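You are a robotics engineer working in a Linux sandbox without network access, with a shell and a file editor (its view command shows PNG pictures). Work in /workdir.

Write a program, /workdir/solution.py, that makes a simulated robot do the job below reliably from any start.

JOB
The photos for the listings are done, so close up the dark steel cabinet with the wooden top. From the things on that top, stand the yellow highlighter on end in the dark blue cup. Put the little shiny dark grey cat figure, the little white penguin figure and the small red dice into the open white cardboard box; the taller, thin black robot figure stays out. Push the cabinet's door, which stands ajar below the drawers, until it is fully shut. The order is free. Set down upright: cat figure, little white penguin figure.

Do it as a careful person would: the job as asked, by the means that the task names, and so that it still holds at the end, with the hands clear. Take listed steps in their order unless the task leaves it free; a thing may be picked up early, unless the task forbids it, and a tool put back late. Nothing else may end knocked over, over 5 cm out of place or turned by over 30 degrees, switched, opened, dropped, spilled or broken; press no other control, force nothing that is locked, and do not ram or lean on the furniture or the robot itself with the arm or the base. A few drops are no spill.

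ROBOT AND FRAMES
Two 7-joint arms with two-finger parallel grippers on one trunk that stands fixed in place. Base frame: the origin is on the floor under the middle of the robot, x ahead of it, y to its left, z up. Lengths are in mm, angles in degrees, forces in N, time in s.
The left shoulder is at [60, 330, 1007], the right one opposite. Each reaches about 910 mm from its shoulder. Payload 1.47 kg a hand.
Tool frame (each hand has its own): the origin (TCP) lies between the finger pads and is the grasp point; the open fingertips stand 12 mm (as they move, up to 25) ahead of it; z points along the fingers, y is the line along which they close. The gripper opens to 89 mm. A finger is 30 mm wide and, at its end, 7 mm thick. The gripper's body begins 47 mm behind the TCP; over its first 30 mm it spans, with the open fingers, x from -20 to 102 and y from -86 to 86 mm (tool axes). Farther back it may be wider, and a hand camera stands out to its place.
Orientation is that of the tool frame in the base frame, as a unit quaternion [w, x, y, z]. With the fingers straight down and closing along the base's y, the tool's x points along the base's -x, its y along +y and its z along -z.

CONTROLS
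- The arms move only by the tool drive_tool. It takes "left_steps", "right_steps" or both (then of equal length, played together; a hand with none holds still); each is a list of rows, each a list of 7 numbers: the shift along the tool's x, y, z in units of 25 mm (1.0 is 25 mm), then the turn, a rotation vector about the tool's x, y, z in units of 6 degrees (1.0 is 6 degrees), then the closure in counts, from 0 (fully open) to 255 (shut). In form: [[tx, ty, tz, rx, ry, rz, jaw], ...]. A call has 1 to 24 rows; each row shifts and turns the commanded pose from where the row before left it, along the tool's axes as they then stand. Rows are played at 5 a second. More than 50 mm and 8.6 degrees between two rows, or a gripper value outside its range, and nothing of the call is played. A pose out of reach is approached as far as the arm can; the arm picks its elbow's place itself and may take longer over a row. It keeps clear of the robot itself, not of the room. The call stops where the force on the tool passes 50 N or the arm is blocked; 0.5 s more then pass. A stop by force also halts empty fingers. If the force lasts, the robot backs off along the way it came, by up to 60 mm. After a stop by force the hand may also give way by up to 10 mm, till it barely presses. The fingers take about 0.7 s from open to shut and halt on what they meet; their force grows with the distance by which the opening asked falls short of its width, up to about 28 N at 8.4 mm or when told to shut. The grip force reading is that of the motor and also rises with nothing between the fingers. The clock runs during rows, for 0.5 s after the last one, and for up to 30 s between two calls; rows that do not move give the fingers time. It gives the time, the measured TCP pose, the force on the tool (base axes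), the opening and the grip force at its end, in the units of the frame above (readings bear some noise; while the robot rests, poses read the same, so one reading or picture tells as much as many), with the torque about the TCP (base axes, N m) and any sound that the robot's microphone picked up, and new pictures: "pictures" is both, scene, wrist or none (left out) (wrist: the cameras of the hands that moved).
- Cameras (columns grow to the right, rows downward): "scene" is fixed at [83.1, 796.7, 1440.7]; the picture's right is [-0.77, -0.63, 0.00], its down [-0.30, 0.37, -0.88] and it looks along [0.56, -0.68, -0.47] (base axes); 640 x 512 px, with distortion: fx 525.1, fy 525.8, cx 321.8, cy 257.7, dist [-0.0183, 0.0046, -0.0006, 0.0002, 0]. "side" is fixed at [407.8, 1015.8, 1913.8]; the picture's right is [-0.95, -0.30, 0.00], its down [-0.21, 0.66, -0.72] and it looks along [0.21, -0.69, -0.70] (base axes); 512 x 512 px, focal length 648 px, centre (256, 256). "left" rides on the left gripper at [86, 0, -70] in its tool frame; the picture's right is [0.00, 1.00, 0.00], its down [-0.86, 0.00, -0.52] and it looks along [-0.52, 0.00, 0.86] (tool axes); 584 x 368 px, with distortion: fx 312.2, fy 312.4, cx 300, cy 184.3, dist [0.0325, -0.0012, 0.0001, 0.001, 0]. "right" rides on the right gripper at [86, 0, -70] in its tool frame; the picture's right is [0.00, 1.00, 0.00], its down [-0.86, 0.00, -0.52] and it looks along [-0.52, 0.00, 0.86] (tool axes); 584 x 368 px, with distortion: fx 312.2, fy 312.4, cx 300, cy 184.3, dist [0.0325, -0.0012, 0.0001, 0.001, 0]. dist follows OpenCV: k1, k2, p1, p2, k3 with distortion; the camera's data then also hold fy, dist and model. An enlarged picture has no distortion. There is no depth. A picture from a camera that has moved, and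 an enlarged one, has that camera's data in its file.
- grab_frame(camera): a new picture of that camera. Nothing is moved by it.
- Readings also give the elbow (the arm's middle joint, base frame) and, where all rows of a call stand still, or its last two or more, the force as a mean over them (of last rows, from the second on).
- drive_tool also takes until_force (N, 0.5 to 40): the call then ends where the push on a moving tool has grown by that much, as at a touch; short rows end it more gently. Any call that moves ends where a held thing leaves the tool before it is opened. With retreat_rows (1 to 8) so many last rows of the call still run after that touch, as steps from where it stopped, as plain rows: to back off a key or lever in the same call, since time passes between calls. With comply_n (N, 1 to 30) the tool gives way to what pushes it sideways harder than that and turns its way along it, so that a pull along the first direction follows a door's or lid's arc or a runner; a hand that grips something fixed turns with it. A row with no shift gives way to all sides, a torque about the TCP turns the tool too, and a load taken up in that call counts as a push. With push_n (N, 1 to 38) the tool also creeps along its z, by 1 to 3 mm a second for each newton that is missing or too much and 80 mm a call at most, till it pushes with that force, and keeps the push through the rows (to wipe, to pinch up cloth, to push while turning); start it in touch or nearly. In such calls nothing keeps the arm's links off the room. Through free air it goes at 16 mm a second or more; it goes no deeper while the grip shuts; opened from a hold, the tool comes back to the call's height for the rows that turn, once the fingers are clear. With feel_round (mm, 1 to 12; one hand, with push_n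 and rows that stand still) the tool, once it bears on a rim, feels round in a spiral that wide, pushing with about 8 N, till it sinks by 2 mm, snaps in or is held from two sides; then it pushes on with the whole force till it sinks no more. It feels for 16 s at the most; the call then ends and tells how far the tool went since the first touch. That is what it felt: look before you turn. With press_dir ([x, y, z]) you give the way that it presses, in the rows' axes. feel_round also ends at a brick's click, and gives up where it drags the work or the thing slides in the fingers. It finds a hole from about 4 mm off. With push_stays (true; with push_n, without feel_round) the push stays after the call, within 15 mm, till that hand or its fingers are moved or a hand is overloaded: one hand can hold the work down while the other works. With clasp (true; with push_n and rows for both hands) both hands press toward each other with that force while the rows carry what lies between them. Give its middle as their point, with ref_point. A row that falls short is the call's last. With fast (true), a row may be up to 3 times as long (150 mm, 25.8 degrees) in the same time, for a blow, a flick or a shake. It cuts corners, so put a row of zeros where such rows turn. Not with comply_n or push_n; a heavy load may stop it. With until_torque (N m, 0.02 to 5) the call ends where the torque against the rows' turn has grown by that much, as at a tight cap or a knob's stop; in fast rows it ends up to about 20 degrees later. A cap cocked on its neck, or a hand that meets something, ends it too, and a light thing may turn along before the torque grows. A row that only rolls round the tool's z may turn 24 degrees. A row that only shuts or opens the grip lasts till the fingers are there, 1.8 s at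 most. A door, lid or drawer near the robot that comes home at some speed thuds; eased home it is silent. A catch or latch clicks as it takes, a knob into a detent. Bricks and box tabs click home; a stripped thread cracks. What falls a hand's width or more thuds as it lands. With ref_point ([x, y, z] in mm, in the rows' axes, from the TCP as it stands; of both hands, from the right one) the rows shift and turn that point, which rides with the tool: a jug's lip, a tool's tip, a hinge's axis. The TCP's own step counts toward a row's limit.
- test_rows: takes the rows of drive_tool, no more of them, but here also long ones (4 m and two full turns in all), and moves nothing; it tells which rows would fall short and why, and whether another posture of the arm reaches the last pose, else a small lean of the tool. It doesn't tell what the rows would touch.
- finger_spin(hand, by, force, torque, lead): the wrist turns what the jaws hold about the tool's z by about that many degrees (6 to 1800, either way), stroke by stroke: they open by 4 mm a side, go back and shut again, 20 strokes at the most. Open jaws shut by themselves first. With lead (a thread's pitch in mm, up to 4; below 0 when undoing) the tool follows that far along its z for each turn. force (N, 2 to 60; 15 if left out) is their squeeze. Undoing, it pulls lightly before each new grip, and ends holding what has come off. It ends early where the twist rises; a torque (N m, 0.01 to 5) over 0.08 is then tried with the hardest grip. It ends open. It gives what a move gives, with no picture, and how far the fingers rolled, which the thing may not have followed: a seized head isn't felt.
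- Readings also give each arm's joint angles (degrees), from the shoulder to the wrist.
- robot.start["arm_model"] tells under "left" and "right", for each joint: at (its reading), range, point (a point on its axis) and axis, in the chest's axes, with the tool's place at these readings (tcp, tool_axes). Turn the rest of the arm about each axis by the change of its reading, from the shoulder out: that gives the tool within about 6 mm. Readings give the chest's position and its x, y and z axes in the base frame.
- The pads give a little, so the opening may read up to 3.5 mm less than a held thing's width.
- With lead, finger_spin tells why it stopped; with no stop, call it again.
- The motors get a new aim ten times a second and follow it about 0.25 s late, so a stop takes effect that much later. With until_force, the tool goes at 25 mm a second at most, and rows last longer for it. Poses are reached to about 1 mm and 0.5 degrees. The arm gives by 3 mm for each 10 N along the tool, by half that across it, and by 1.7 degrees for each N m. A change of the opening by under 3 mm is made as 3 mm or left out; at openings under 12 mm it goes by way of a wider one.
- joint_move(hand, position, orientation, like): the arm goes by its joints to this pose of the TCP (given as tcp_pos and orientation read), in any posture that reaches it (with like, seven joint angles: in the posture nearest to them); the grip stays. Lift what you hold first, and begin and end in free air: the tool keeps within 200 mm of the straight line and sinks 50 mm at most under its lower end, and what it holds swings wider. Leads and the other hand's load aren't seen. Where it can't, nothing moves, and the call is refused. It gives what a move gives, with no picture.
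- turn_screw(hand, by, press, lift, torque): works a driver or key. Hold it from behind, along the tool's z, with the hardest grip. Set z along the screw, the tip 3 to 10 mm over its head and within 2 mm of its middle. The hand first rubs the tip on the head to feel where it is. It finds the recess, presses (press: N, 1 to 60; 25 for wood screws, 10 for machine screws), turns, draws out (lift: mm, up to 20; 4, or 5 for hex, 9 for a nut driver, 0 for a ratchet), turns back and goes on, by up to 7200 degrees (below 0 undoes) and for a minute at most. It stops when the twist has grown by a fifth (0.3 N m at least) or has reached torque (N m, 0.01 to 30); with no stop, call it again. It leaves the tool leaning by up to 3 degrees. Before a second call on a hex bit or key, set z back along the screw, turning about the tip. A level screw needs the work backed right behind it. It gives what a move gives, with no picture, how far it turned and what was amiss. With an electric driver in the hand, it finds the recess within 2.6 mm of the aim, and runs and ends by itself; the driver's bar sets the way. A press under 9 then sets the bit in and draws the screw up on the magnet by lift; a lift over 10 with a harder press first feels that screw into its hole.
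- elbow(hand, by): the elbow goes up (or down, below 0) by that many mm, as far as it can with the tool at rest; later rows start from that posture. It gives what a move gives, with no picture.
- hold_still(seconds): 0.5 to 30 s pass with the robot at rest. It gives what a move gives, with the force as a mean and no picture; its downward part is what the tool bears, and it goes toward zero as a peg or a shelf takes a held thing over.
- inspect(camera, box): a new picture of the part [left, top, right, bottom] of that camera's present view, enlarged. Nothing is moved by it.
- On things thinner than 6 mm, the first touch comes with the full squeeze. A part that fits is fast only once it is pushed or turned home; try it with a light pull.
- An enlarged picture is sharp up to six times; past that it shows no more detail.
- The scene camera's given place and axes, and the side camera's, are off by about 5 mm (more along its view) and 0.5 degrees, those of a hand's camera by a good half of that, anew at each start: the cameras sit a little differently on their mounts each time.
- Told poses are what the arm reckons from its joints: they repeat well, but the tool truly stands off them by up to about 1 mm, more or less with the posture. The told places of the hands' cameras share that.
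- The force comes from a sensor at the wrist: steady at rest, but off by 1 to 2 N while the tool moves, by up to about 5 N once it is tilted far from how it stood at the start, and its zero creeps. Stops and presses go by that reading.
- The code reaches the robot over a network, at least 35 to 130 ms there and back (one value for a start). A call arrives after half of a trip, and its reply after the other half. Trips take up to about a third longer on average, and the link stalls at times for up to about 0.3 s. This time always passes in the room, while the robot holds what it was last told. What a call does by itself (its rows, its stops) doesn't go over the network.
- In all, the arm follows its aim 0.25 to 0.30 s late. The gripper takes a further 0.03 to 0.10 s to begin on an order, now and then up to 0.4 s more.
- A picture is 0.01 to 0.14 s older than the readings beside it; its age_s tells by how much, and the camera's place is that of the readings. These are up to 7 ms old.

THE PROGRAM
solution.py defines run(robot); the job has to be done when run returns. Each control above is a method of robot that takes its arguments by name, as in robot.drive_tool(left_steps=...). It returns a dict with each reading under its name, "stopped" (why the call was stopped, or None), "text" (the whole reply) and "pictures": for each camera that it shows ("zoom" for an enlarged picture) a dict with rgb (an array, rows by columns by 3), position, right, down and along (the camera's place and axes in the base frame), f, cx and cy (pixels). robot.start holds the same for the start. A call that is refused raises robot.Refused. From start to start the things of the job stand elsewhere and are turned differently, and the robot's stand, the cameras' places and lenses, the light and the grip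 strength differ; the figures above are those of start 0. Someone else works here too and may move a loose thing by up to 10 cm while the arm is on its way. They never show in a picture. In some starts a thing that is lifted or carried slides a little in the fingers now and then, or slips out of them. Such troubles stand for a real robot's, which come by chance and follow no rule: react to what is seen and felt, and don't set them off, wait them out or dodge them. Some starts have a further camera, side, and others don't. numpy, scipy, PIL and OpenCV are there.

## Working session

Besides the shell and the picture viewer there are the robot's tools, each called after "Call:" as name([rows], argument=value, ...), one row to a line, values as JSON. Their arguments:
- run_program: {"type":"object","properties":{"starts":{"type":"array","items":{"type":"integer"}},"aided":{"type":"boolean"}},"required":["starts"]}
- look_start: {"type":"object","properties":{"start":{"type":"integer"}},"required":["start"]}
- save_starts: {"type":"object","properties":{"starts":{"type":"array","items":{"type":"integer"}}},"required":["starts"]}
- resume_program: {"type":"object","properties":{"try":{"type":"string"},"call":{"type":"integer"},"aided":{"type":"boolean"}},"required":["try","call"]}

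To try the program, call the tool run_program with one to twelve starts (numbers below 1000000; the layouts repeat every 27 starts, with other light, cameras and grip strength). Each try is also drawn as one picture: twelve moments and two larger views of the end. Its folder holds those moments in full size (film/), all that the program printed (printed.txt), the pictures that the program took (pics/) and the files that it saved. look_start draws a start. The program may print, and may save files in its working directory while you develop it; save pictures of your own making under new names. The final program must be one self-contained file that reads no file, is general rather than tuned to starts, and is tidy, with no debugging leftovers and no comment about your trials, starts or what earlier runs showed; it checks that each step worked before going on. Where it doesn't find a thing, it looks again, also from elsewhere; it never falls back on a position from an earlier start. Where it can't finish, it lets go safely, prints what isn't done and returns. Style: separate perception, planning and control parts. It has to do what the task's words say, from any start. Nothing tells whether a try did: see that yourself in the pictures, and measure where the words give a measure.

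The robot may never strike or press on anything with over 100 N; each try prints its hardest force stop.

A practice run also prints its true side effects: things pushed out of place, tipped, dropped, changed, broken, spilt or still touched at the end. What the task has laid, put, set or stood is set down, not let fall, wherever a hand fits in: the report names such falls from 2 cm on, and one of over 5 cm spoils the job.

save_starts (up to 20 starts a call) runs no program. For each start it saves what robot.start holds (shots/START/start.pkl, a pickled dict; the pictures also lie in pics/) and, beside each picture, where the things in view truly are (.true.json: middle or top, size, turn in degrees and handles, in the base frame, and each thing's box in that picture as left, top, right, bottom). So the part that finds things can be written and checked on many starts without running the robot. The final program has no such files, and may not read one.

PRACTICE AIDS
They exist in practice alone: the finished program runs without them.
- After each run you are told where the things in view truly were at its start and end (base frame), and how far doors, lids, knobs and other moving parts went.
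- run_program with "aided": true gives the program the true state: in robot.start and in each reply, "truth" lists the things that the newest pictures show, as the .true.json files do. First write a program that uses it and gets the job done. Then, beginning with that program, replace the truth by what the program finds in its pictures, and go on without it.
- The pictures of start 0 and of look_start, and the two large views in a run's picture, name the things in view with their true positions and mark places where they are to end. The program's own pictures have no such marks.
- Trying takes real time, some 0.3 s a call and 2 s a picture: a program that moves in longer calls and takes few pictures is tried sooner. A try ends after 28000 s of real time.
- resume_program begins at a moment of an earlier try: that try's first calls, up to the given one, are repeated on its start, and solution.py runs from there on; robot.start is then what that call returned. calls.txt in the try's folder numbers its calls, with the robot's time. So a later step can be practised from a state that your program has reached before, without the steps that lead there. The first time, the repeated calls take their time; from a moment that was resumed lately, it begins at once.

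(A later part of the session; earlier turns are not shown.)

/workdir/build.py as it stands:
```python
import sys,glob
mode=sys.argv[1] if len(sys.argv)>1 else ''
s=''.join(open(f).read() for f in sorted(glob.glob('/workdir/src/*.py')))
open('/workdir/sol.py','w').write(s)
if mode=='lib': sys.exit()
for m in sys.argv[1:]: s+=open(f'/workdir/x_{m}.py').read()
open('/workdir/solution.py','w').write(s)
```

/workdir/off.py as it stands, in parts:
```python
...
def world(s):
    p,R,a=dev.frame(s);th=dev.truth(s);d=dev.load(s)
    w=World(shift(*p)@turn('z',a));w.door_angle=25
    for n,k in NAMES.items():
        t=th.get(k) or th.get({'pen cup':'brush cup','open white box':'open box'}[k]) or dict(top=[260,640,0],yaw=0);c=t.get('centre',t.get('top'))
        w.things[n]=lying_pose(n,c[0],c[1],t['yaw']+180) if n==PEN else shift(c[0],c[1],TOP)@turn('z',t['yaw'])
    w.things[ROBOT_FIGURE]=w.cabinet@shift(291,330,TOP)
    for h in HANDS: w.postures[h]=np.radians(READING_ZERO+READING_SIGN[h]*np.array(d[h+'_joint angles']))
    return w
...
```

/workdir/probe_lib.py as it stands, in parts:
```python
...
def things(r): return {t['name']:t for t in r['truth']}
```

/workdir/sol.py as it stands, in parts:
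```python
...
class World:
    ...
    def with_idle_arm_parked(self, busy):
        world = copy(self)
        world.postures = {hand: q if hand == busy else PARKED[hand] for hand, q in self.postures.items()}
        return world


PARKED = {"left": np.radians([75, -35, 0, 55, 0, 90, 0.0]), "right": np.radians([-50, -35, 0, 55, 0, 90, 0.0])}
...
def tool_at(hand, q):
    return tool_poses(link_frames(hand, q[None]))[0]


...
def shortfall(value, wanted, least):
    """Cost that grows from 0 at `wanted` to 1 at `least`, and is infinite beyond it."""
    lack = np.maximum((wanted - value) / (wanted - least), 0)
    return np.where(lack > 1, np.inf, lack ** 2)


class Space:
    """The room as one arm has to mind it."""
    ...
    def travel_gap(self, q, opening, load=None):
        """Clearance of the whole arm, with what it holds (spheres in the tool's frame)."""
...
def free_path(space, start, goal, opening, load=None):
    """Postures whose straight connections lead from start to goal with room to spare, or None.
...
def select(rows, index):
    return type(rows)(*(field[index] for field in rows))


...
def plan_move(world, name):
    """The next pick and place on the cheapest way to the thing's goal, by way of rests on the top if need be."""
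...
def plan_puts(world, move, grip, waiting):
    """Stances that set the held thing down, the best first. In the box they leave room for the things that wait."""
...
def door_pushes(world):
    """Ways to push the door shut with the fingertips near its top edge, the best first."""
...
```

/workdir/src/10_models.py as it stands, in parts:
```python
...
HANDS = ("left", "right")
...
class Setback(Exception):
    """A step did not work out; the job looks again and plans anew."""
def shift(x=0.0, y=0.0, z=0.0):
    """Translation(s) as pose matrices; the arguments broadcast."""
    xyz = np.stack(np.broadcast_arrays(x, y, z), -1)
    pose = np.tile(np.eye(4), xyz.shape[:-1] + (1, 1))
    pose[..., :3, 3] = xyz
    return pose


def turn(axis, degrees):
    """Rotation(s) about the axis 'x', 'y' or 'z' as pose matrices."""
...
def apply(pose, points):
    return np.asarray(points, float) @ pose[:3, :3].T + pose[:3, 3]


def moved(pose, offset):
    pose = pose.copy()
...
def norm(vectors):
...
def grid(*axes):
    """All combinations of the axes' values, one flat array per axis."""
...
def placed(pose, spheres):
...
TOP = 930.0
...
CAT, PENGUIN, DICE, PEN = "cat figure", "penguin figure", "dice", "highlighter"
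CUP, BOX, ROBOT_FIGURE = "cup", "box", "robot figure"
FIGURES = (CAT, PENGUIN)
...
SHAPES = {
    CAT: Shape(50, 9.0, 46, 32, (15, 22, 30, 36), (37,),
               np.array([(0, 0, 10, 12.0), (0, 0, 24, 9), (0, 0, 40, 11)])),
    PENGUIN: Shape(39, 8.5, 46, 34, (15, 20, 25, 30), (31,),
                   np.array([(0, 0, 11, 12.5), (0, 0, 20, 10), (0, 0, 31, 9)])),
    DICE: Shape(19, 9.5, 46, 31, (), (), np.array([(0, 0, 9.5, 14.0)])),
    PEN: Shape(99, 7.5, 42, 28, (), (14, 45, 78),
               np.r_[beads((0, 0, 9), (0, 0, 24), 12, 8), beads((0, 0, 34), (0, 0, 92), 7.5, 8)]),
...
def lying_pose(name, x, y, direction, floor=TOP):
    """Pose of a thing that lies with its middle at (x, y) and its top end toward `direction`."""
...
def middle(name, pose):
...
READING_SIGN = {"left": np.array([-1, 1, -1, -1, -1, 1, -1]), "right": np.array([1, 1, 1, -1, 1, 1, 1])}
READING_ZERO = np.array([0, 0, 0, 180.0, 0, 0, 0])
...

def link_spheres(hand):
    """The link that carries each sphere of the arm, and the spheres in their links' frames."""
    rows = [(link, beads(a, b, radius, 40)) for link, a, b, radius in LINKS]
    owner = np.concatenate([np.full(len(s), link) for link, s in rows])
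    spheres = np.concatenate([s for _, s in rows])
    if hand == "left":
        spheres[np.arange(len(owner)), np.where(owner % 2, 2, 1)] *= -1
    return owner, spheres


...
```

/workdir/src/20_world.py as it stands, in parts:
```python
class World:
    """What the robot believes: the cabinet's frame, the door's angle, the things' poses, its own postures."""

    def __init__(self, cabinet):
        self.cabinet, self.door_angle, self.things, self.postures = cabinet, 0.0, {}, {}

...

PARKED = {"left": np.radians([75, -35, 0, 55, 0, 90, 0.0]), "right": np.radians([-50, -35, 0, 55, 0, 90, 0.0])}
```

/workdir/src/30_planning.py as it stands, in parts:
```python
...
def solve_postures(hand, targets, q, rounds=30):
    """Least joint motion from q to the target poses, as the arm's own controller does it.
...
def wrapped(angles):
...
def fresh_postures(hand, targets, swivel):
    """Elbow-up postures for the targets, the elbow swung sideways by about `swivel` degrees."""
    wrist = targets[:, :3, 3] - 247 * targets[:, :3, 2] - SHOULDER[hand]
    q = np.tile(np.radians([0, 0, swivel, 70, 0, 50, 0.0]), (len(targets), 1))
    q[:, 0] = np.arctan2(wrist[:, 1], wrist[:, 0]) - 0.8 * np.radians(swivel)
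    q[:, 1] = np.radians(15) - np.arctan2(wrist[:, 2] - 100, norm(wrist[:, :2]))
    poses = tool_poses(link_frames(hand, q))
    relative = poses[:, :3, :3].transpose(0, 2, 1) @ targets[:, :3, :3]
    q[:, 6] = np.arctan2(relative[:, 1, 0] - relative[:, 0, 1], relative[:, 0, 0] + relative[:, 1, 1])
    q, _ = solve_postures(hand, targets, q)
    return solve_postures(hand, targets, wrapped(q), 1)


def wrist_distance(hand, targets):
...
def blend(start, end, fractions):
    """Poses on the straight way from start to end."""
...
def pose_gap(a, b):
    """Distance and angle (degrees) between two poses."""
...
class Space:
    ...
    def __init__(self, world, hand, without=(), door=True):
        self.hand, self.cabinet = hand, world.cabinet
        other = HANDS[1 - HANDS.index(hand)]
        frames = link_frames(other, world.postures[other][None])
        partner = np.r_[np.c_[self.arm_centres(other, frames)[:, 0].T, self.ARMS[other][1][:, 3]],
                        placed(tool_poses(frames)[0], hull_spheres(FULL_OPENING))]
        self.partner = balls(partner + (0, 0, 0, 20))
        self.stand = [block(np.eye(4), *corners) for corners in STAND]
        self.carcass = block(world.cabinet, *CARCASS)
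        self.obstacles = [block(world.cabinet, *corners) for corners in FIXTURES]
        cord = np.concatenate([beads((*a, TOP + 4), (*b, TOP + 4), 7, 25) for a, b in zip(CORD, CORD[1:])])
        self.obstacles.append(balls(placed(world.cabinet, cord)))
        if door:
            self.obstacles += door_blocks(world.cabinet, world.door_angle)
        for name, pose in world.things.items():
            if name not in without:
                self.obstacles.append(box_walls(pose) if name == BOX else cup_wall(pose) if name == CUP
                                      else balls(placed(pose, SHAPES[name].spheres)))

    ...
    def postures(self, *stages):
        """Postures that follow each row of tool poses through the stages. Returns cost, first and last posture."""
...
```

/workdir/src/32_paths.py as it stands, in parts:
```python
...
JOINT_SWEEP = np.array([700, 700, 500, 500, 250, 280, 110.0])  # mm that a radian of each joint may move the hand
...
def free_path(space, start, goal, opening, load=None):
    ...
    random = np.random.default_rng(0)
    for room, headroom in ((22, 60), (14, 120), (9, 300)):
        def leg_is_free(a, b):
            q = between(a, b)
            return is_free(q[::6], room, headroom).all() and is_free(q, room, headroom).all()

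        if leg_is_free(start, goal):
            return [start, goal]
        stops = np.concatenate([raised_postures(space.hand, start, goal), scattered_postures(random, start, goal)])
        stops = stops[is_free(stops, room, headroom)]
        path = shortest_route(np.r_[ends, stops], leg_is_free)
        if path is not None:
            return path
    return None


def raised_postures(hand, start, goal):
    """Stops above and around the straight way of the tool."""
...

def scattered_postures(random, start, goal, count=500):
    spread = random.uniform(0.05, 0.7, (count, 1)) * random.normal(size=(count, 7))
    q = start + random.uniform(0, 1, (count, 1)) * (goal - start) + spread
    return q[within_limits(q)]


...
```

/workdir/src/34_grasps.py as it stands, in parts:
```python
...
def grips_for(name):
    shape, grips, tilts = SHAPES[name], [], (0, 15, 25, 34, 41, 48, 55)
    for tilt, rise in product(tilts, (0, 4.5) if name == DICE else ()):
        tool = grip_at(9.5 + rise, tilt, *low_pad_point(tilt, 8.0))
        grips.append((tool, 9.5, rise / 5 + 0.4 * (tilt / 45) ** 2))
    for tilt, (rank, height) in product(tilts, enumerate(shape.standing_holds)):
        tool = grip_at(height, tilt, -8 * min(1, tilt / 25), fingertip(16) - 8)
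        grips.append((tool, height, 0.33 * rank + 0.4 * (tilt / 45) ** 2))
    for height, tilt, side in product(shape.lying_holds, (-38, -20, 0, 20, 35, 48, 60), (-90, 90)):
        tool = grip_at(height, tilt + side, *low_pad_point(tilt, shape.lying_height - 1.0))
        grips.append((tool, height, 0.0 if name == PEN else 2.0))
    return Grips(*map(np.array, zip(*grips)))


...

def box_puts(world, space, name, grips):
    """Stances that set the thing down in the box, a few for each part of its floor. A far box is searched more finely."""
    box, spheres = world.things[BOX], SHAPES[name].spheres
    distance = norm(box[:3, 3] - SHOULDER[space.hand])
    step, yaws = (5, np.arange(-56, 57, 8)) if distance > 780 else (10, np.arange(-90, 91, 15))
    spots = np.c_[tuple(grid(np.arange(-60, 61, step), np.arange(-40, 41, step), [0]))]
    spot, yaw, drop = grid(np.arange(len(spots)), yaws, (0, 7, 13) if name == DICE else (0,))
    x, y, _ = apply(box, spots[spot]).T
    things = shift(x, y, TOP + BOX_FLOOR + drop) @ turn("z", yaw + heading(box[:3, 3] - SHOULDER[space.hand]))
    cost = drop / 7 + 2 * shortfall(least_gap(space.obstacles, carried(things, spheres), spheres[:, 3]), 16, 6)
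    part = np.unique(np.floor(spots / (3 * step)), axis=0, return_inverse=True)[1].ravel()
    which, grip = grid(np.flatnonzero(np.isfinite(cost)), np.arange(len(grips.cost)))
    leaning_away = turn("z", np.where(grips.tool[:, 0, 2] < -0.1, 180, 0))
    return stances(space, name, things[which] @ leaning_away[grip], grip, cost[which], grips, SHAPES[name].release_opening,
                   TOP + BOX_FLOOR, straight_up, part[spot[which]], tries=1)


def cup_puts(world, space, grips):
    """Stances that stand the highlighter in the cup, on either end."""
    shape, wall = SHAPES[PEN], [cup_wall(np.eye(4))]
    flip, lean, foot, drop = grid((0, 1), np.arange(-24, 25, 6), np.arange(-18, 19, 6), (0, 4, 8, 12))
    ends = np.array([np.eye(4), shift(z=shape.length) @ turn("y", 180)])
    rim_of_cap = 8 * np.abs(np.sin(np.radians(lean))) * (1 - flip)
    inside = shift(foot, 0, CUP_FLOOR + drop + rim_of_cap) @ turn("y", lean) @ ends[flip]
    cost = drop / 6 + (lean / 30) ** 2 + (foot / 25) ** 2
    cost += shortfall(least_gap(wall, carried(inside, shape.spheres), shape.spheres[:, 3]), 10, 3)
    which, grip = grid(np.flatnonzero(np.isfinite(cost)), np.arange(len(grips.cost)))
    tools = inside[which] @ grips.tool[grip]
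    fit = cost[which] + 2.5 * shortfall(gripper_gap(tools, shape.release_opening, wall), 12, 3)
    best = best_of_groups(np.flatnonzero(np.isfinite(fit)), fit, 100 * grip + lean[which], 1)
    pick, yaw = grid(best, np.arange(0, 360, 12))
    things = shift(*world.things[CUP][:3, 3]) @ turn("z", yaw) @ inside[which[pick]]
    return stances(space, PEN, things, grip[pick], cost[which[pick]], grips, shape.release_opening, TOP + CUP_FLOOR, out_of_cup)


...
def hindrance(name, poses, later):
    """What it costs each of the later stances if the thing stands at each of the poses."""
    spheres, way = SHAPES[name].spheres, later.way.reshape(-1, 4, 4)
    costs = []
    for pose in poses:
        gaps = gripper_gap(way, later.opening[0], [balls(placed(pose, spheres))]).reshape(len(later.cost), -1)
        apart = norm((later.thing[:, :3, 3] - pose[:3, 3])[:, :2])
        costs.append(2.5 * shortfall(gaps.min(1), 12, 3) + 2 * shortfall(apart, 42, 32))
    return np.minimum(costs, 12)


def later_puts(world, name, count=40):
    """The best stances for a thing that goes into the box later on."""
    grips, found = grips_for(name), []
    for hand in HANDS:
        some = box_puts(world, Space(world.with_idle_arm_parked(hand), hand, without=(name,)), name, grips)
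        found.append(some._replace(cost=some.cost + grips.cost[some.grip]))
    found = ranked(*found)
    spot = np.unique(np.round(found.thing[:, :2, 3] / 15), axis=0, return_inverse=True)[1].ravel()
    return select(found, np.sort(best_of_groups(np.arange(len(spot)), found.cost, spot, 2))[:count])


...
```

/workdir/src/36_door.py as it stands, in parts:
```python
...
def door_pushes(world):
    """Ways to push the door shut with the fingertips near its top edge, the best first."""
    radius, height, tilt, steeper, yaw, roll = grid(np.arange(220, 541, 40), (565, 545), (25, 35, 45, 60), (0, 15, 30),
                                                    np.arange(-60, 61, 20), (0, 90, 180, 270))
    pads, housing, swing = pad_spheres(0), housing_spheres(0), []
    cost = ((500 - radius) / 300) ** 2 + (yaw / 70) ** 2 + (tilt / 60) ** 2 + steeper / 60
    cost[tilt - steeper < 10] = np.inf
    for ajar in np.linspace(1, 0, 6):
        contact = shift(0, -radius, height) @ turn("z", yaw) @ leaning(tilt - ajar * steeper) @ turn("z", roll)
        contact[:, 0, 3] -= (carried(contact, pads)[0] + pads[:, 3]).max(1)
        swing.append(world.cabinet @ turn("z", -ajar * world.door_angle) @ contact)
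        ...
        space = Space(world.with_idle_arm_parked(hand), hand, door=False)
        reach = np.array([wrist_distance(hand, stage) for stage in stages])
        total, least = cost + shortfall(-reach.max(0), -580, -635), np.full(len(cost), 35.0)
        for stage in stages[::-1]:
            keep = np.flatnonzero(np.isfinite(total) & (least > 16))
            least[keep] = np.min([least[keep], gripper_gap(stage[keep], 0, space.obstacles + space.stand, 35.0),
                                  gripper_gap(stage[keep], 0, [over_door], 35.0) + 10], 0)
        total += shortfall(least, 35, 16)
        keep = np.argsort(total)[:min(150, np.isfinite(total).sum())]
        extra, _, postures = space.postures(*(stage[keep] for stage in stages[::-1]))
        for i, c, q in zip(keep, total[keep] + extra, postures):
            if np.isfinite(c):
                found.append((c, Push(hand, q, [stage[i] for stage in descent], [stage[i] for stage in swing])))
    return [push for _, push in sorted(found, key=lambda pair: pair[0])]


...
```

```bash
cd /workdir && python3 - <<'EOF'
p='src/10_models.py';s=open(p).read()
s=s.replace("46, 32, (15, 22, 30, 36)","46, 27, (15, 22, 30, 37)").replace("46, 34, (15, 20, 25, 30)","46, 28, (15, 21, 27, 32)").replace("46, 31, ()","46, 28, ()").replace("42, 28, (), (14, 45, 78)","42, 26, (), (10, 16, 45, 78)")
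open(p,'w').write(s)
p='src/34_grasps.py';s=open(p).read()
s=s.replace("(0, 7, 13) if name == DICE","(0, 6, 12, 17, 26) if name == DICE").replace("cost = drop / 7 + 2 *","cost = fall_cost(drop) + 2 *")
s=s.replace("np.arange(-18, 19, 6), (0, 4, 8, 12))","np.arange(-20, 21, 4), (0, 4, 8, 12, 16, 24))").replace("np.arange(-24, 25, 6), np.arange(-20","np.arange(-24, 25, 4), np.arange(-20").replace("cost = drop / 6 + (lean","cost = fall_cost(drop) + (lean")
s=s.replace('''def box_puts(''','''def fall_cost(height):
    """Cost of letting a thing go above its floor, where the hand does not fit any lower."""
    return height / 7 + 4.0 * (height > 18)


def box_puts(''')
s=s.replace("shortfall(apart, 42, 32))\n    return np.minimum(costs, 12)","shortfall(apart, 42, 29))\n    return np.minimum(costs, 30)").replace("def later_puts(world, name, count=40)","def later_puts(world, name, count=60)")
s=s.replace("0.0 if name == PEN else 2.0","0.4 * (height < 12) if name == PEN else 2.0")
open(p,'w').write(s)
p='src/32_paths.py';s=open(p).read()
s=s.replace("np.concatenate([raised_postures(space.hand, start, goal), scattered_postures(random, start, goal)])","np.concatenate([raised_postures(space.hand, start, goal), tucked_postures(space.hand, start, goal),\n                                scattered_postures(random, start, goal)])")
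s=s.replace('''def scattered_postures''','''def tucked_postures(hand, start, goal):
    """Stops with the arm partly or wholly folded up over its shoulder."""
    along, folded = grid(np.linspace(0, 1, 5), (0.25, 0.5, 0.75, 1))
    q = start + along[:, None] * (goal - start)
    q[:, 1:6] += folded[:, None] * (PARKED[hand] - q)[:, 1:6]
    return q


def scattered_postures''')
open(p,'w').write(s)
p='src/36_door.py';s=open(p).read()
s=s.replace("min(150, np.isfinite","min(500, np.isfinite").replace("(565, 545), (25, 35, 45, 60), (0, 15, 30)","(572, 550), (25, 35, 45, 55, 65), (0, 15, 30, 45)")
s=s.replace('''        for i, c, q in zip(keep, total[keep] + extra, postures):''','''        unfolding = norm((postures - PARKED[hand]) * JOINT_SWEEP) / 2500
        for i, c, q in zip(keep, total[keep] + extra + unfolding, postures):''')
open(p,'w').write(s)
EOF
python3 build.py lib; export OMP_NUM_THREADS=1 OPENBLAS_NUM_THREADS=1; (python3 off.py $(seq 0 13) > /tmp/a.txt 2>&1 &  python3 off.py $(seq 14 26) > /tmp/b.txt 2>&1; wait); cat /tmp/a.txt /tmp/b.txt
```

```text
0 hig l 1.4/0.0 t60,-18 | dic l 3.1/0.1 t41,41 | pen l 3.5/0.0 t41,41 | cat l 2.6/0.0 t48,48 | door 261 r [-420.  572.] tilt -45 az  -20 tilt -15 [ 89. -48. -38.  37. -41.  85. -66.] 2 1.2s 7s
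1 hig l 1.8/0.4 t60,-18 | dic l 4.1/0.0 t48,48 | pen l 4.1/0.0 t48,48 | cat l 5.7/0.0 t55,55 | door 145 l [-260.  572.] tilt -55 az   -0 tilt -25 [-44.   6. -14.  67.  23.  42. 132.] 6 1.3s 5s
2 hig l 3.3/0.1 t48,-30 | dic l 0.0/0.0 t0,0 | pen l 0.0/0.0 t0,0 | cat l 0.0/0.0 t0,0 | door 307 l [-500.  550.] tilt -35 az   -0 tilt -20 [-75.  -7.  17.  54.  26.  59.  89.] None 7.0s 12s
3 hig l 2.7/0.6 t60,-14 | dic l 0.1/0.0 t25,25 | pen l 0.0/0.0 t0,0 | cat l 0.1/0.0 t15,15 | door 358 l [-540.  550.] tilt -35 az   -0 tilt -20 [-72. -13.  24.  48.  29.  55.  97.] 6 5.1s 10s
4 hig l 3.4/0.0 t48,-34 | dic l 0.6/0.0 t25,25 | pen l 1.0/0.0 t41,41 | cat l 1.3/0.0 t41,41 | door 185 r [-420.  550.] tilt -35 az  -20 tilt -20 [ 157.   47. -136.   30.   17.   58. -129.] 2 1.3s 15s
5 hig l 3.2/1.1 t60,-14 | dic l 0.2/0.2 t0,0 | pen l 0.0/0.0 t0,0 | cat l 0.0/0.0 t0,0 | door 271 l [-540.  550.] tilt -35 az   -0 tilt -20 [-77. -11.  23.  50.  28.  58.  91.] None 7.8s 13s
6 hig l* 7.3/0.0 t60,60 | hig r 4.3/0.0 t-38,44 | dic l 0.3/0.0 t34,34 | pen l 1.4/0.3 t48,48 | cat r 2.6/0.0 t41,41 | door 76 r [-500.  572.] tilt -35 az   20 tilt -20 [-85. -46.  26.  30.  39.  66. 106.] 2 1.0s 18s
7 hig l 2.5/0.4 t60,-14 | dic l 7.3/4.2 t41,41 | pen l 4.7/0.8 t48,48 | cat l 2.0/0.0 t41,41 | door 145 l [-260.  572.] tilt -55 az   -0 tilt -25 [-44.   6. -14.  67.  23.  42. 132.] 2 1.0s 8s
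8 hig l 2.1/0.0 t60,-14 | dic l 2.4/0.0 t34,34 | pen r 2.4/0.0 t48,48 | cat l 1.6/0.0 t41,41 | door 23 r [-220.  550.] tilt  65 az  -40 tilt  65 [  70.  -13.  -15.   35.  -54.   94. -128.] 5 1.2s 11s
9 hig l 3.4/2.0 t60,-18 | dic l 2.1/2.0 t15,15 | pen l 0.0/0.0 t0,0 | cat l 0.1/0.1 t0,0 | door 495 l [-540.  550.] tilt -35 az   -0 tilt -35 [-111.   -3.   52.   56.   44.   59.   77.] None 8.6s 14s
10 hig r 3.3/1.1 t60,-18 | dic l 1.6/0.1 t34,34 | pen r 4.7/0.0 t41,41 | cat l 1.5/0.0 t48,48 | door 42 r [-300.  550.] tilt  65 az  -40 tilt  65 [  79.  -16.  -28.   34.  -59.   95. -128.] 2 1.0s 12s
11 hig l 2.1/0.0 t60,-14 | dic r 3.2/0.0 t41,41 | pen l 1.3/0.4 t41,41 | cat l 1.4/0.3 t48,48 | door 42 r [-300.  550.] tilt  65 az  -40 tilt  65 [  79.  -16.  -28.   34.  -59.   95. -128.] 2 1.0s 17s
12 hig r 2.6/1.2 t60,-18 | dic l 2.8/1.3 t41,41 | pen l 1.8/0.0 t48,48 | cat r 1.7/0.0 t41,41 | door 23 r [-220.  550.] tilt  65 az  -40 tilt  65 [  70.  -13.  -15.   35.  -54.   94. -128.] 5 1.1s 13s
13 hig l 1.4/0.0 t60,-18 | dic l 4.6/0.0 t48,48 | pen l 4.0/0.0 t48,48 | cat r* 7.7/0.0 t34,34 | cat l 4.4/0.0 t41,41 | door 42 r [-300.  550.] tilt  65 az  -40 tilt  65 [  79.  -16.  -28.   34.  -59.   95. -128.] 2 1.0s 6s
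14 hig l 1.4/0.0 t60,-18 | dic l 4.3/1.5 t41,41 | pen l 2.9/0.0 t48,48 | cat l 6.5/1.4 t55,55 | door 185 r [-420.  550.] tilt -35 az  -20 tilt -20 [ 157.   47. -136.   30.   17.   58. -129.] 2 1.3s 8s
15 hig r 3.0/0.0 t60,-26 | dic r 0.5/0.0 t34,34 | pen r 0.6/0.0 t34,34 | cat r 1.2/0.0 t34,34 | door 76 r [-500.  572.] tilt -35 az   20 tilt -20 [-85. -46.  26.  30.  39.  66. 106.] 2 0.9s 18s
16 hig l 4.1/1.0 t48,-30 | dic l 0.5/0.4 t15,15 | pen l 0.0/0.0 t0,0 | cat l 0.2/0.0 t0,0 | door 495 l [-540.  550.] tilt -35 az   -0 tilt -35 [-111.   -3.   52.   56.   44.   59.   77.] None 8.4s 14s
17 hig l 5.4/4.1 t60,-18 | dic l 4.4/0.4 t41,41 | pen l 2.5/0.0 t41,41 | cat l 4.1/0.0 t48,48 | door 185 r [-420.  550.] tilt -35 az  -20 tilt -20 [ 157.   47. -136.   30.   17.   58. -129.] 2 1.3s 6s
18 hig l 2.1/0.0 t60,-14 | dic l 3.0/0.0 t48,48 | pen l 2.3/0.0 t48,48 | cat l 1.7/0.0 t48,48 | door 73 r [-380.  572.] tilt -35 az   20 tilt -20 [-41. -58.  40.  27.  41.  61. 158.] 2 1.2s 8s
19 hig l 3.0/0.0 t60,-22 | dic l 3.2/0.0 t41,41 | pen l 2.8/0.0 t41,41 | cat l 2.6/0.0 t55,55 | door 145 l [-260.  572.] tilt -55 az   -0 tilt -25 [-44.   6. -14.  67.  23.  42. 132.] 2 1.1s 6s
20 hig l 3.7/0.5 t48,-30 | dic l 0.0/0.0 t0,0 | pen l 0.2/0.1 t25,25 | cat l 0.0/0.0 t0,0 | door 496 l [-540.  550.] tilt -35 az   -0 tilt -35 [-111.   -3.   52.   55.   44.   59.   77.] None 8.4s 14s
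21 hig l 1.8/0.4 t60,-18 | dic r* 7.5/0.0 t41,41 | dic l 4.2/0.0 t41,41 | pen l 5.0/0.0 t41,41 | cat l 4.6/0.0 t48,48 | door 42 r [-300.  550.] tilt  65 az  -40 tilt  65 [  79.  -16.  -28.   34.  -59.   95. -128.] 2 1.0s 7s
22 hig l 2.1/0.0 t60,-14 | dic l 3.8/0.0 t48,48 | pen l 2.6/0.0 t41,41 | cat l 3.0/0.1 t55,55 | door 261 r [-420.  572.] tilt -45 az  -20 tilt -15 [ 89. -48. -38.  37. -41.  85. -66.] 2 1.2s 6s
23 hig l 3.5/0.1 t-38,36 | dic l 0.0/0.0 t0,0 | pen l 0.0/0.0 t0,0 | cat l 0.0/0.0 t0,0 | door 496 l [-540.  550.] tilt -35 az   -0 tilt -35 [-111.   -3.   52.   55.   44.   59.   77.] None 8.6s 14s
24 hig NONE | dic l 1.2/0.0 t34,34 | pen l 1.9/0.2 t41,41 | cat l 1.2/0.0 t34,34 | door 209 l [-300.  572.] tilt -55 az   -0 tilt -25 [-46.   2. -14.  62.  22.  41. 132.] 2 1.1s 11s
25 hig l 4.2/2.1 t60,-14 | dic l 0.1/0.0 t25,25 | pen l 0.0/0.0 t0,0 | cat l 0.3/0.0 t15,15 | door 260 l [-540.  550.] tilt -35 az   -0 tilt -20 [-85. -29.  42.  41.  43.  61.  93.] 8 2.1s 7s
26 hig l 1.4/0.0 t60,-18 | dic l 0.1/0.0 t25,25 | pen l 1.8/0.4 t48,48 | cat l 1.2/0.1 t34,34 | door 145 l [-260.  572.] tilt -55 az   -0 tilt -25 [-44.   6. -14.  67.  23.  42. 132.] 7 1.2s 6s
```

```bash
cd /workdir && cat > t8.py <<'EOF'
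from off import *
for s in (2,9):
    w=world(s);p=door_pushes(w)[0];w=w.with_idle_arm_parked('left');sp=Space(w,'left')
    print(p.descent[0][:3,3],sp.travel_gap(p.posture[None],0),tool_at('left',PARKED['left'])[:3,3],tool_at('right',PARKED['right'])[:3,3])
    for mid in ([-35,0,55,0,90],[-55,0,45,0,100],[-30,0,35,0,65],[-45,0,25,0,70],[-20,0,70,0,90]):
        q=np.radians([[a,*mid,j7] for j7 in (0,90) for a in range(75,-106,-20)]);print(mid,tool_at('left',q[0])[:3,3],sp.travel_gap(q,0).round())
EOF
python3 t8.py
```

```text
[357.   -9.5 970. ] [30.] [ 135.9  613.4 1107.8] [ 248.6 -554.8 1107.8]
[-35, 0, 55, 0, 90] [ 135.9  613.4 1107.8] [30. 30. 30. 30. 10. 16. 30. 30. 30. -9. 30. 30. 30. 30. 30. 29. 30. 30. 30.  5.]
[-55, 0, 45, 0, 100] [ 109.2  513.5 1107.1] [30. 30. 30. 30. 30. 30. 30. 30. 30. 30. 30. 30. 30. 30. 30. 30. 30. 30. 30. 30.]
[-30, 0, 35, 0, 65] [142.3 637.3 965.7] [-10.  10.  11.  11.  -9.   8.  30.  30.  30. -20.  -8.   7.  11.  11.  15.  17.  30.  30.  30. -17.]
[-45, 0, 25, 0, 70] [125.8 575.6 960.2] [ 1.  6.  6.  6. 30. 29. 30. 30. 30. 19.  6.  6.  6.  6. 30. 30. 30. 30. 30. 20.]
[-20, 0, 70, 0, 90] [ 155.1  685.1 1131. ] [ 30.  30.  30.  30. -20. -12.  30.  30.  30. -33.  30.  30.  30.  30. -20.  -5.  30.  30.  30. -22.]
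[402.5 -13.2 970. ] [30.] [ 135.9  613.4 1107.8] [ 248.6 -554.8 1107.8]
[-35, 0, 55, 0, 90] [ 135.9  613.4 1107.8] [30. 30. 30. 30. 10. 30. 30. 30. 30. -9. 30. 30. 30. 30. 30. 30. 30. 30. 30.  5.]
[-55, 0, 45, 0, 100] [ 109.2  513.5 1107.1] [30. 30. 30. 30. 30. 30. 30. 30. 30. 30. 30. 30. 30. 30. 30. 30. 30. 30. 30. 30.]
[-30, 0, 35, 0, 65] [142.3 637.3 965.7] [ 11.  11.  11.  11.  -9.  30.  30.  30.  30. -20.  11.  11.  11.  11.  24.  30.  30.  30.  30. -17.]
[-45, 0, 25, 0, 70] [125.8 575.6 960.2] [30. 14. 14. 30. 30. 30. 30. 30. 30. 19. 30. 20. 20. 30. 30. 30. 30. 30. 30. 20.]
[-20, 0, 70, 0, 90] [ 155.1  685.1 1131. ] [ 30.  30.  30.  30. -20.  30.  30.  30.  30. -33.  30.  30.  30.  30. -10.  30.  30.  30.  30. -22.]
```

```bash
cd /workdir && python3 - <<'EOF'
p='src/20_world.py';s=open(p).read()
s=s.replace("[75, -35, 0, 55, 0, 90, 0.0]","[75, -55, 0, 45, 0, 100, 0.0]").replace("[-50, -35, 0, 55, 0, 90, 0.0]","[-70, -55, 0, 45, 0, 100, 0.0]")
s=s.replace('''    def __init__(self, cabinet):
        self.cabinet, self.door_angle, self.things, self.postures = cabinet, 0.0, {}, {}''','''    def __init__(self, cabinet, postures):
        self.cabinet, self.door_angle, self.things, self.postures = cabinet, 0.0, {}, postures''')
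open(p,'w').write(s)
p='src/30_planning.py';s=open(p).read()
s=s.replace('''    q, _ = solve_postures(hand, targets, q)
    return solve_postures(hand, targets, wrapped(q), 1)''','''    q, _ = solve_postures(hand, targets, q)
    twisted = np.cos(q[:, 2]) < -0.2
    q[twisted, :3] = q[twisted, :3] * (1, -1, 1) + (np.pi, 0, np.pi)
    return solve_postures(hand, targets, wrapped(q), 1)''')
open(p,'w').write(s)
s=open('off.py').read().replace("turn('z',a));w.door","turn('z',a),{});w.door");open('off.py','w').write(s)
EOF
cat > src/40_control.py <<'EOF'
# ======================================================================================
# CONTROL
# ======================================================================================

class Rig:
    """The robot's controls, in terms of poses and postures."""

    ROW_SHIFT, ROW_TURN, MOST_ROWS, SHUT = 25.0, 6.0, 24, 255
    LONGEST_HOP = np.radians(28)

    def __init__(self, robot):
        self.robot, self.readings, self.postures = robot, {}, {}
        self.closure = dict.fromkeys(HANDS, 0)
        self.note(robot.start)

    def note(self, reply):
        self.readings.update(reply)
        for hand in HANDS:
            self.postures[hand] = np.radians(READING_ZERO + READING_SIGN[hand] * self.readings[f"{hand}_joint angles"])

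    def call(self, control, **arguments):
        try:
            reply = getattr(self.robot, control)(**arguments)
        except self.robot.Refused as refusal:
            raise Setback(f"{control} was refused: {refusal}") from refusal
        self.note(reply)
        return reply

    def pose(self, hand):
        pose = shift(*self.readings[f"{hand}_tcp_pos"])
        pose[:3, :3] = Rotation.from_quat(np.roll(self.readings[f"{hand}_orientation"], -1)).as_matrix()
        return pose

    def opening(self, hand):
        return self.readings[f"{hand}_gripper_width"]

    def force(self, hand):
        return np.array(self.readings[f"{hand}_wrist_force"])

    def holds_something(self, hand):
        return self.closure[hand] == self.SHUT and self.opening(hand) > 4

    def play(self, hand, rows, **options):
        """Play rows of shifts and turns. Returns why they were stopped, or None."""
        rows = [[float(value) for value in row] + [self.closure[hand]] for row in rows]
        for first in range(0, len(rows), self.MOST_ROWS):
            stopped = self.call("drive_tool", **{f"{hand}_steps": rows[first:first + self.MOST_ROWS]}, **options)["stopped"]
            if stopped:
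                return stopped
        return None

    def follow(self, hand, poses, pace=16.0, **options):
        """Drive the tool straight from pose to pose, by `pace` mm a row at most."""
        here, rows = self.pose(hand), []
        for pose in poses:
            distance, angle = pose_gap(here, pose)
            count = int(max(distance / pace, angle / 4)) + 1
            for there in blend(here, pose, np.arange(1, count + 1) / count):
                step, here = np.linalg.inv(here) @ there, there
                twist = Rotation.from_matrix(step[:3, :3]).as_rotvec(degrees=True)
                rows.append([*step[:3, 3] / self.ROW_SHIFT, *twist / self.ROW_TURN])
        return self.play(hand, rows + [np.zeros(6)] * ("until_force" not in options), **options)

    def reach(self, hand, poses, pace=16.0, **options):
        """Like follow, but the last pose has to be reached."""
        stopped = self.follow(hand, poses, pace, **options)
        distance, angle = pose_gap(self.pose(hand), poses[-1])
        if stopped or distance > 4 or angle > 3:
            raise Setback(f"the {hand} hand fell short by {distance:.0f} mm: {stopped or 'out of reach'}")

    def run_through(self, hand, postures):
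        """Take the arm through the postures by its joints, in hops short enough to keep to the straight lines."""
        for start, end in zip(postures, postures[1:]):
            for q in np.linspace(start, end, int(np.abs(end - start).max() / self.LONGEST_HOP) + 2)[1:]:
                pose = tool_at(hand, q)
                stopped = self.call("joint_move", hand=hand, position=pose[:3, 3].tolist(),
                                    orientation=np.roll(Rotation.from_matrix(pose[:3, :3]).as_quat(), 1).tolist(),
                                    like=(READING_SIGN[hand] * (np.degrees(q) - READING_ZERO)).tolist())["stopped"]
                if stopped or np.abs(self.postures[hand] - q).max() > np.radians(12):
                    raise Setback(f"the {hand} arm left its path: {stopped or 'it took another posture'}")

    def set_opening(self, hand, opening):
        closure = int(np.interp(opening, (0, 18.7, 54.1, 88.9), (self.SHUT, 200, 100, 0)))
        if closure != self.closure[hand]:
            self.closure[hand] = closure
            self.play(hand, [np.zeros(6)])


EOF
cat > src/50_job.py <<'EOF'
# ======================================================================================
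# THE JOB
# ======================================================================================

class Job:
    ORDER = (PEN, DICE, PENGUIN, CAT)

    def __init__(self, robot):
        self.rig = Rig(robot)
        self.eyes = Eyes(self.rig)
        self.world = self.eyes.first_look()
        self.held = None

    def travel(self, hand, goal, name=None, grip=None):
        """Bring the arm into a posture, with the named thing in its grip if it holds one."""
        load = None if name is None else placed(np.linalg.inv(grip), SHAPES[name].spheres)
        space = Space(self.world, hand, without=(name,))
        path = free_path(space, self.rig.postures[hand], goal, self.rig.opening(hand), load)
        if path is None:
            raise Setback(f"no free way for the {hand} arm")
        self.rig.run_through(hand, path)

    def park(self, hand):
        if np.abs(self.rig.postures[hand] - PARKED[hand]).max() > 0.1:
            self.travel(hand, PARKED[hand])

    def pick(self, move):
        rig, world, hand, name = self.rig, self.world, move.hand, move.name
        take = select(move.takes, 0)
        self.park(other_hand(hand))
        rig.set_opening(hand, take.opening)
        self.travel(hand, take.high)
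        way = take.way
        for stage in (slice(-1, 1, -1), slice(1, None, -1)):
            before = world.things[name]
            self.eyes.update(world, hand, f"take {name}")
            offset = middle(name, world.things[name]) - middle(name, before)
            if norm(offset) > 12:
                rig.reach(hand, way[-1:])
                raise Setback(f"the {name} has moved")
            way = moved(way, offset)
            rig.reach(hand, way[stage], pace=10)
        self.eyes.update(world, hand, f"at {name}")
        rig.set_opening(hand, 0)
        self.eyes.update(world, hand, f"closed {name}")
        stopped = rig.follow(hand, way[1:], pace=12)
        self.eyes.update(world, hand, f"lifted {name}")
        if not rig.holds_something(hand):
            rig.reach(hand, way[-1:])
            raise Setback(f"the {name} is not in the hand")

    def place(self, move, waiting):
        rig, world, hand, name = self.rig, self.world, move.hand, move.name
        puts = plan_puts(world, move, move.grip, waiting)
        put = select(puts, 0)
        self.travel(hand, put.high, name, move.grip)
        self.eyes.update(world, hand, f"carried {name}")
        rig.reach(hand, put.way[-1:0:-1], pace=10)
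        self.eyes.update(world, hand, f"low {name}")
        rig.follow(hand, [put.way[0]], pace=1.2, until_force=4)
        self.eyes.update(world, hand, f"down {name}")
        rig.set_opening(hand, max(put.opening, rig.opening(hand) + 10))
        self.eyes.update(world, hand, f"open {name}")
        rig.reach(hand, put.way[1:], pace=10)
        self.eyes.update(world, hand, f"left {name}")

    def shut_door(self):
        rig, world = self.rig, self.world
        push = door_pushes(world)[0]
        hand = push.hand
        self.park(other_hand(hand))
        rig.set_opening(hand, 0)
        self.travel(hand, push.posture)
        self.eyes.update(world, hand, "door top")
        rig.reach(hand, push.descent, pace=20)
        self.eyes.update(world, hand, "door off")
        for pose in push.swing:
            print(rig.follow(hand, [pose], pace=5, until_force=20), rig.force(hand))
        inward = world.cabinet[:3, 0]
        print(rig.follow(hand, [moved(push.swing[-1], 15 * inward)], pace=1.5, until_force=12), rig.force(hand))
        print((rig.pose(hand) - push.swing[-1])[:3, 3] @ inward)
        self.eyes.update(world, hand, "door shut")
        rig.reach(hand, [push.swing[-3], *push.descent[::-1]], pace=20)
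        self.eyes.update(world, hand, "door left")

    def work(self):
        waiting = list(self.ORDER)
        for _ in range(10):
            if not waiting:
                break
            move = plan_move(self.world, waiting[0])
            if move is None:
                waiting.pop(0)
                continue
            try:
                self.pick(move)
                self.place(move, waiting)
                if move.rest is None:
                    waiting.pop(0)
            except Setback as setback:
                print("SETBACK", setback)
        self.shut_door()


def run(robot):
    Job(robot).work()
EOF
python3 - <<'EOF'
p='/workdir/src/10_models.py';s=open(p).read()
s=s.replace('''def link_spheres(hand):''','''def other_hand(hand):
    return HANDS[1 - HANDS.index(hand)]


def link_spheres(hand):''');open(p,'w').write(s)
p='/workdir/src/30_planning.py';s=open(p).read().replace("other = HANDS[1 - HANDS.index(hand)]","other = other_hand(hand)");open(p,'w').write(s)
EOF
cat > x_dev.py <<'EOF'


# ---------------- dev logging
import pickle as _pk, time as _tm, traceback as _tb
np.set_printoptions(precision=1, suppress=True, linewidth=170)
LOG = []
TAG = ['']
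_call = Rig.call
def _logged(self, control, **a):
    t = _tm.time()
    r = _call(self, control, **a)
    LOG.append(dict(control=control, args=a, tag=TAG[0], wall=_tm.time() - t, reply={k: v for k, v in {**self.readings, **r}.items()}))
    if 'pictures' not in r: LOG[-1]['reply'].pop('pictures', None)
    return r
Rig.call = _logged
_run = run
def run(robot):
    try:
        _run(robot)
    except Exception:
        print(_tb.format_exc()[-900:])
    _pk.dump(dict(start=robot.start, log=LOG), open('log.pkl', 'wb'))
EOF
cat > x_aid.py <<'EOF'


# ---------------- aided eyes
TN = {'little cat figure': CAT, 'little penguin figure': PENGUIN, 'dice': DICE, 'highlighter': PEN, 'pen cup': CUP, 'brush cup': CUP, 'open white box': BOX, 'open box': BOX}
NOTES = []
class Eyes:
    def __init__(self, rig): self.rig = rig; self.last = {}
    def absorb(self, w, truth):
        for t in truth:
            n = TN.get(t['name'])
            if n is None: continue
            c = t.get('centre', t.get('top')); self.last[n] = t
            lying = n == PEN or (n in FIGURES and t.get('tilt', 0) > 60)
            w.things[n] = lying_pose(n, c[0], c[1], t['yaw'] + 180) if lying else shift(c[0], c[1], TOP) @ turn('z', t['yaw'])
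    def first_look(self):
        tr = self.rig.robot.start['truth']
        t = [x for x in tr if x['name'] == 'second cabinet door'][0]; p = np.array(t['pivot'], float); h = np.array(t['handles'][0]) - p
        a = round(np.degrees(np.arctan2(h[1], h[0]) - np.arctan2(-518, -274)) / 5) * 5
        w = World(shift(*p) @ turn('z', a), self.rig.postures); w.door_angle = 25
        w.things[ROBOT_FIGURE] = w.cabinet @ shift(291, 330, TOP)
        self.absorb(w, tr)
        return w
    def update(self, w, hand, tag):
        TAG[0] = tag
        old = dict(self.last)
        r = self.rig.call('grab_frame', camera=hand); self.absorb(w, r['truth'])
        T = self.rig.pose(hand); out = ''
        for n, t in self.last.items():
            c = np.array(t.get('centre', t.get('top')))
            if n in tag and n not in (CUP, BOX): out += f" in tool {apply(np.linalg.inv(T), c)} z{c[2]-TOP:.0f} tilt{t.get('tilt')} yaw{t['yaw']:.0f}"
            elif n in old and norm((c - old[n].get('centre', old[n].get('top')))[:2]) > 2.5: out += f" MOVED {n} {c - old[n].get('centre', old[n].get('top'))}"
        if 'door' in tag: out += str([t['now'] for t in r['truth'] if t['name'] == 'second cabinet door'])
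        print(f"{self.rig.readings['clock']:.0f} {tag[:13]} w{self.rig.opening(hand)} f{self.rig.force(hand)[2]}{out}")
EOF
python3 build.py dev aid; DOOR=1 python3 off.py 2 4 9 5 18
```

```text
2 door 307 l [-500.  550.] tilt -35 az   -0 tilt -20 [-75.  -7.  17.  54.  26.  59.  89.] 7 1.9s 2s
4 door 185 r [-420.  550.] tilt -35 az  -20 tilt -20 [ 157.   47. -136.   30.   17.   58. -129.] 2 1.4s 1s
9 door 495 l [-540.  550.] tilt -35 az   -0 tilt -35 [-111.   -3.   52.   56.   44.   59.   77.] 7 2.3s 2s
5 door 271 l [-540.  550.] tilt -35 az   -0 tilt -20 [-77. -11.  23.  50.  28.  58.  91.] 7 1.6s 2s
18 door 73 r [-380.  572.] tilt -35 az   20 tilt -20 [-41. -58.  40.  27.  41.  61. 158.] 2 1.2s 1s
```

Call:
run_program(starts=[0], aided=true)

```text
start 0: the program ran to its end; ended at 208 s after 159 calls; force stops 0; side effects: none; picture: runs/007_start0/film.png
truly, at the start (base frame, mm): highlighter middle [578.0, 32.0, 937.0], turned 84.0 degrees; pen cup top [673.0, 447.0, 934.0], turned 20.0 degrees; little cat figure middle [640.0, -75.0, 955.0], turned -118.0 degrees; open white box top [917.0, 339.0, 933.0], turned -143.0 degrees; little penguin figure middle [746.0, -67.0, 950.0], turned 51.0 degrees; dice middle [694.0, 354.0, 939.0], turned 93.0 degrees; second cabinet door middle [434.0, -121.0, 382.0], turned to 25.0 degrees (shut 0.0, open 110.0); light tent button middle [497.0, -185.0, 1130.0], slid to -0.0 (shut 0.0, open 2.0)
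truly, at the end (base frame, mm): highlighter middle [682.0, 436.0, 982.0], turned 127.0 degrees; pen cup top [673.0, 447.0, 934.0], turned 20.0 degrees; little cat figure middle [925.0, 352.0, 958.0], turned -9.0 degrees; open white box top [917.0, 339.0, 933.0], turned -143.0 degrees; little penguin figure middle [879.0, 328.0, 953.0], turned 124.0 degrees; dice middle [910.0, 314.0, 942.0], turned 1.0 degrees; second cabinet door middle [569.0, -147.0, 382.0], turned to -0.0 degrees (shut 0.0, open 110.0); light tent button middle [497.0, -185.0, 1130.0], slid to -0.0 (shut 0.0, open 2.0); second cabinet shallow drawer middle [713.0, -144.0, 812.0], slid to 0.0 (shut 0.0, open 320.0)
truly, parts that move: second cabinet door turns from 0 (shut) to 110 (open) degrees: 25 at the start, -0 to 25 on the way, -0 at the end; light tent button slides from 0 (shut) to 2 (open) mm: -0 at the start, -0 to -0 on the way, -0 at the end; turntable plate turns from 0 (shut) to 360 (open) degrees: -0 at the start, -0 to -0 on the way, -0 at the end; second cabinet shallow drawer slides from 0 (shut) to 320 (open) mm: 0 at the start, 0 to 0 on the way, 0 at the end; second cabinet tool drawer slides from 0 (shut) to 320 (open) mm: 0 at the start, 0 to 0 on the way, 0 at the end; second cabinet lowest drawer slides from 0 (shut) to 320 (open) mm: 0 at the start, 0 to 0 on the way, 0 at the end; third cabinet shallow drawer slides from 0 (shut) to 320 (open) mm: 0 at the start, 0 to 0 on the way, 0 at the end; third cabinet tool drawer slides from 0 (shut) to 320 (open) mm: 0 at the start, 0 to 0 on the way, 0 at the end
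3  40.4] z9 tilt0 yaw93
78 at dice w46.8 f0.0 in tool [-10.    0.6  20.2] z9 tilt0 yaw93
79 closed dice w19.2 f0.0 in tool [-9.2  0.5 19.5] z10 tilt0 yaw94
82 lifted dice w19.2 f-0.4 in tool [-10.4   0.2  19.6] z84 tilt7 yaw93
89 carried dice w18.7 f-0.9 in tool [-9.8  0.5 19.8] z98 tilt9 yaw1
92 low dice w18.7 f-0.2 in tool [-10.4   0.3  20.5] z32 tilt1 yaw0
94 down dice w18.7 f-0.6 in tool [-10.9   0.   19.9] z25 tilt1 yaw0
95 open dice w28.9 f-0.3 in tool [-19.    1.6  30.1] z12 tilt0 yaw1
98 left dice w28.9 f-0.5 in tool [-65.9   0.4  88.6] z12 tilt0 yaw1
102 take penguin  w46.0 f0.3 in tool [-53.9  -1.7  91.8] z20 tilt0 yaw51
104 take penguin  w46.0 f0.1 in tool [-26.2   1.4  45.6] z20 tilt0 yaw51
106 at penguin fi w46.0 f0.2 in tool [-16.3  -0.1  27.1] z20 tilt0 yaw51
107 closed pengui w16.9 f2.3 in tool [-15.4   0.3  29.3] z20 tilt4 yaw54
110 lifted pengui w16.9 f0.1 in tool [-15.3   0.9  29.8] z91 tilt4 yaw54
116 carried pengu w16.9 f-0.8 in tool [-15.2   0.8  29.2] z95 tilt13 yaw126
120 low penguin f w16.9 f-0.1 in tool [-15.8   0.3  29.3] z30 tilt5 yaw125
122 down penguin  w16.9 f1.8 in tool [-15.3   0.4  29.4] z23 tilt4 yaw125
124 open penguin  w28.9 f-0.6 in tool [-14.    0.9  28.2] z23 tilt0 yaw124
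127 left penguin  w28.9 f-0.9 in tool [-56.8  -4.   90.3] z23 tilt0 yaw124
138 take cat figu w46.8 f0.6 in tool [-61.   -0.1  86.8] z25 tilt0 yaw-118
140 take cat figu w46.8 f0.9 in tool [-29.7   0.2  43.2] z25 tilt0 yaw-118
142 at cat figure w46.8 f0.7 in tool [-16.9  -0.3  26.3] z25 tilt0 yaw-118
143 closed cat fi w13.3 f0.7 in tool [-17.8  -2.3  25.9] z25 tilt2 yaw-104
146 lifted cat fi w13.3 f0.3 in tool [-17.7  -2.5  25.4] z98 tilt2 yaw-104
151 carried cat f w13.3 f-1.0 in tool [-18.2  -1.2  24.8] z101 tilt10 yaw-8
154 low cat figur w13.3 f-1.0 in tool [-17.7  -1.8  25.2] z36 tilt4 yaw-8
156 down cat figu w13.3 f0.7 in tool [-17.8  -1.   24.6] z29 tilt4 yaw-8
158 open cat figu w27.6 f-0.4 in tool [-17.7   0.9  24.9] z28 tilt0 yaw-9
161 left cat figu w27.6 f-0.6 in tool [-66.6  -1.3  82.8] z28 tilt0 yaw-9
177 door top w0.0 f-0.3[25.0]
184 door off w0.0 f-0.2[25.0]
None [-0.2  0.  -0.2]
None [ 0.   0.1 -0.2]
None [ 0.  -0.2 -0.3]
None [ 0.   0.1 -0.1]
None [0.  0.2 0. ]
None [ 0.3 -0.1  0.2]
stopped in row 7 (right hand): the force on the tool changed by as much as was asked; the commanded pose now lies on the row's line, as far along as the tool got [-1.3  0.3  0.8]
0.7955463409423373
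199 door shut w0.0 f0.8[-0.0]
208 door left w0.0 f-0.1[-0.0]
```

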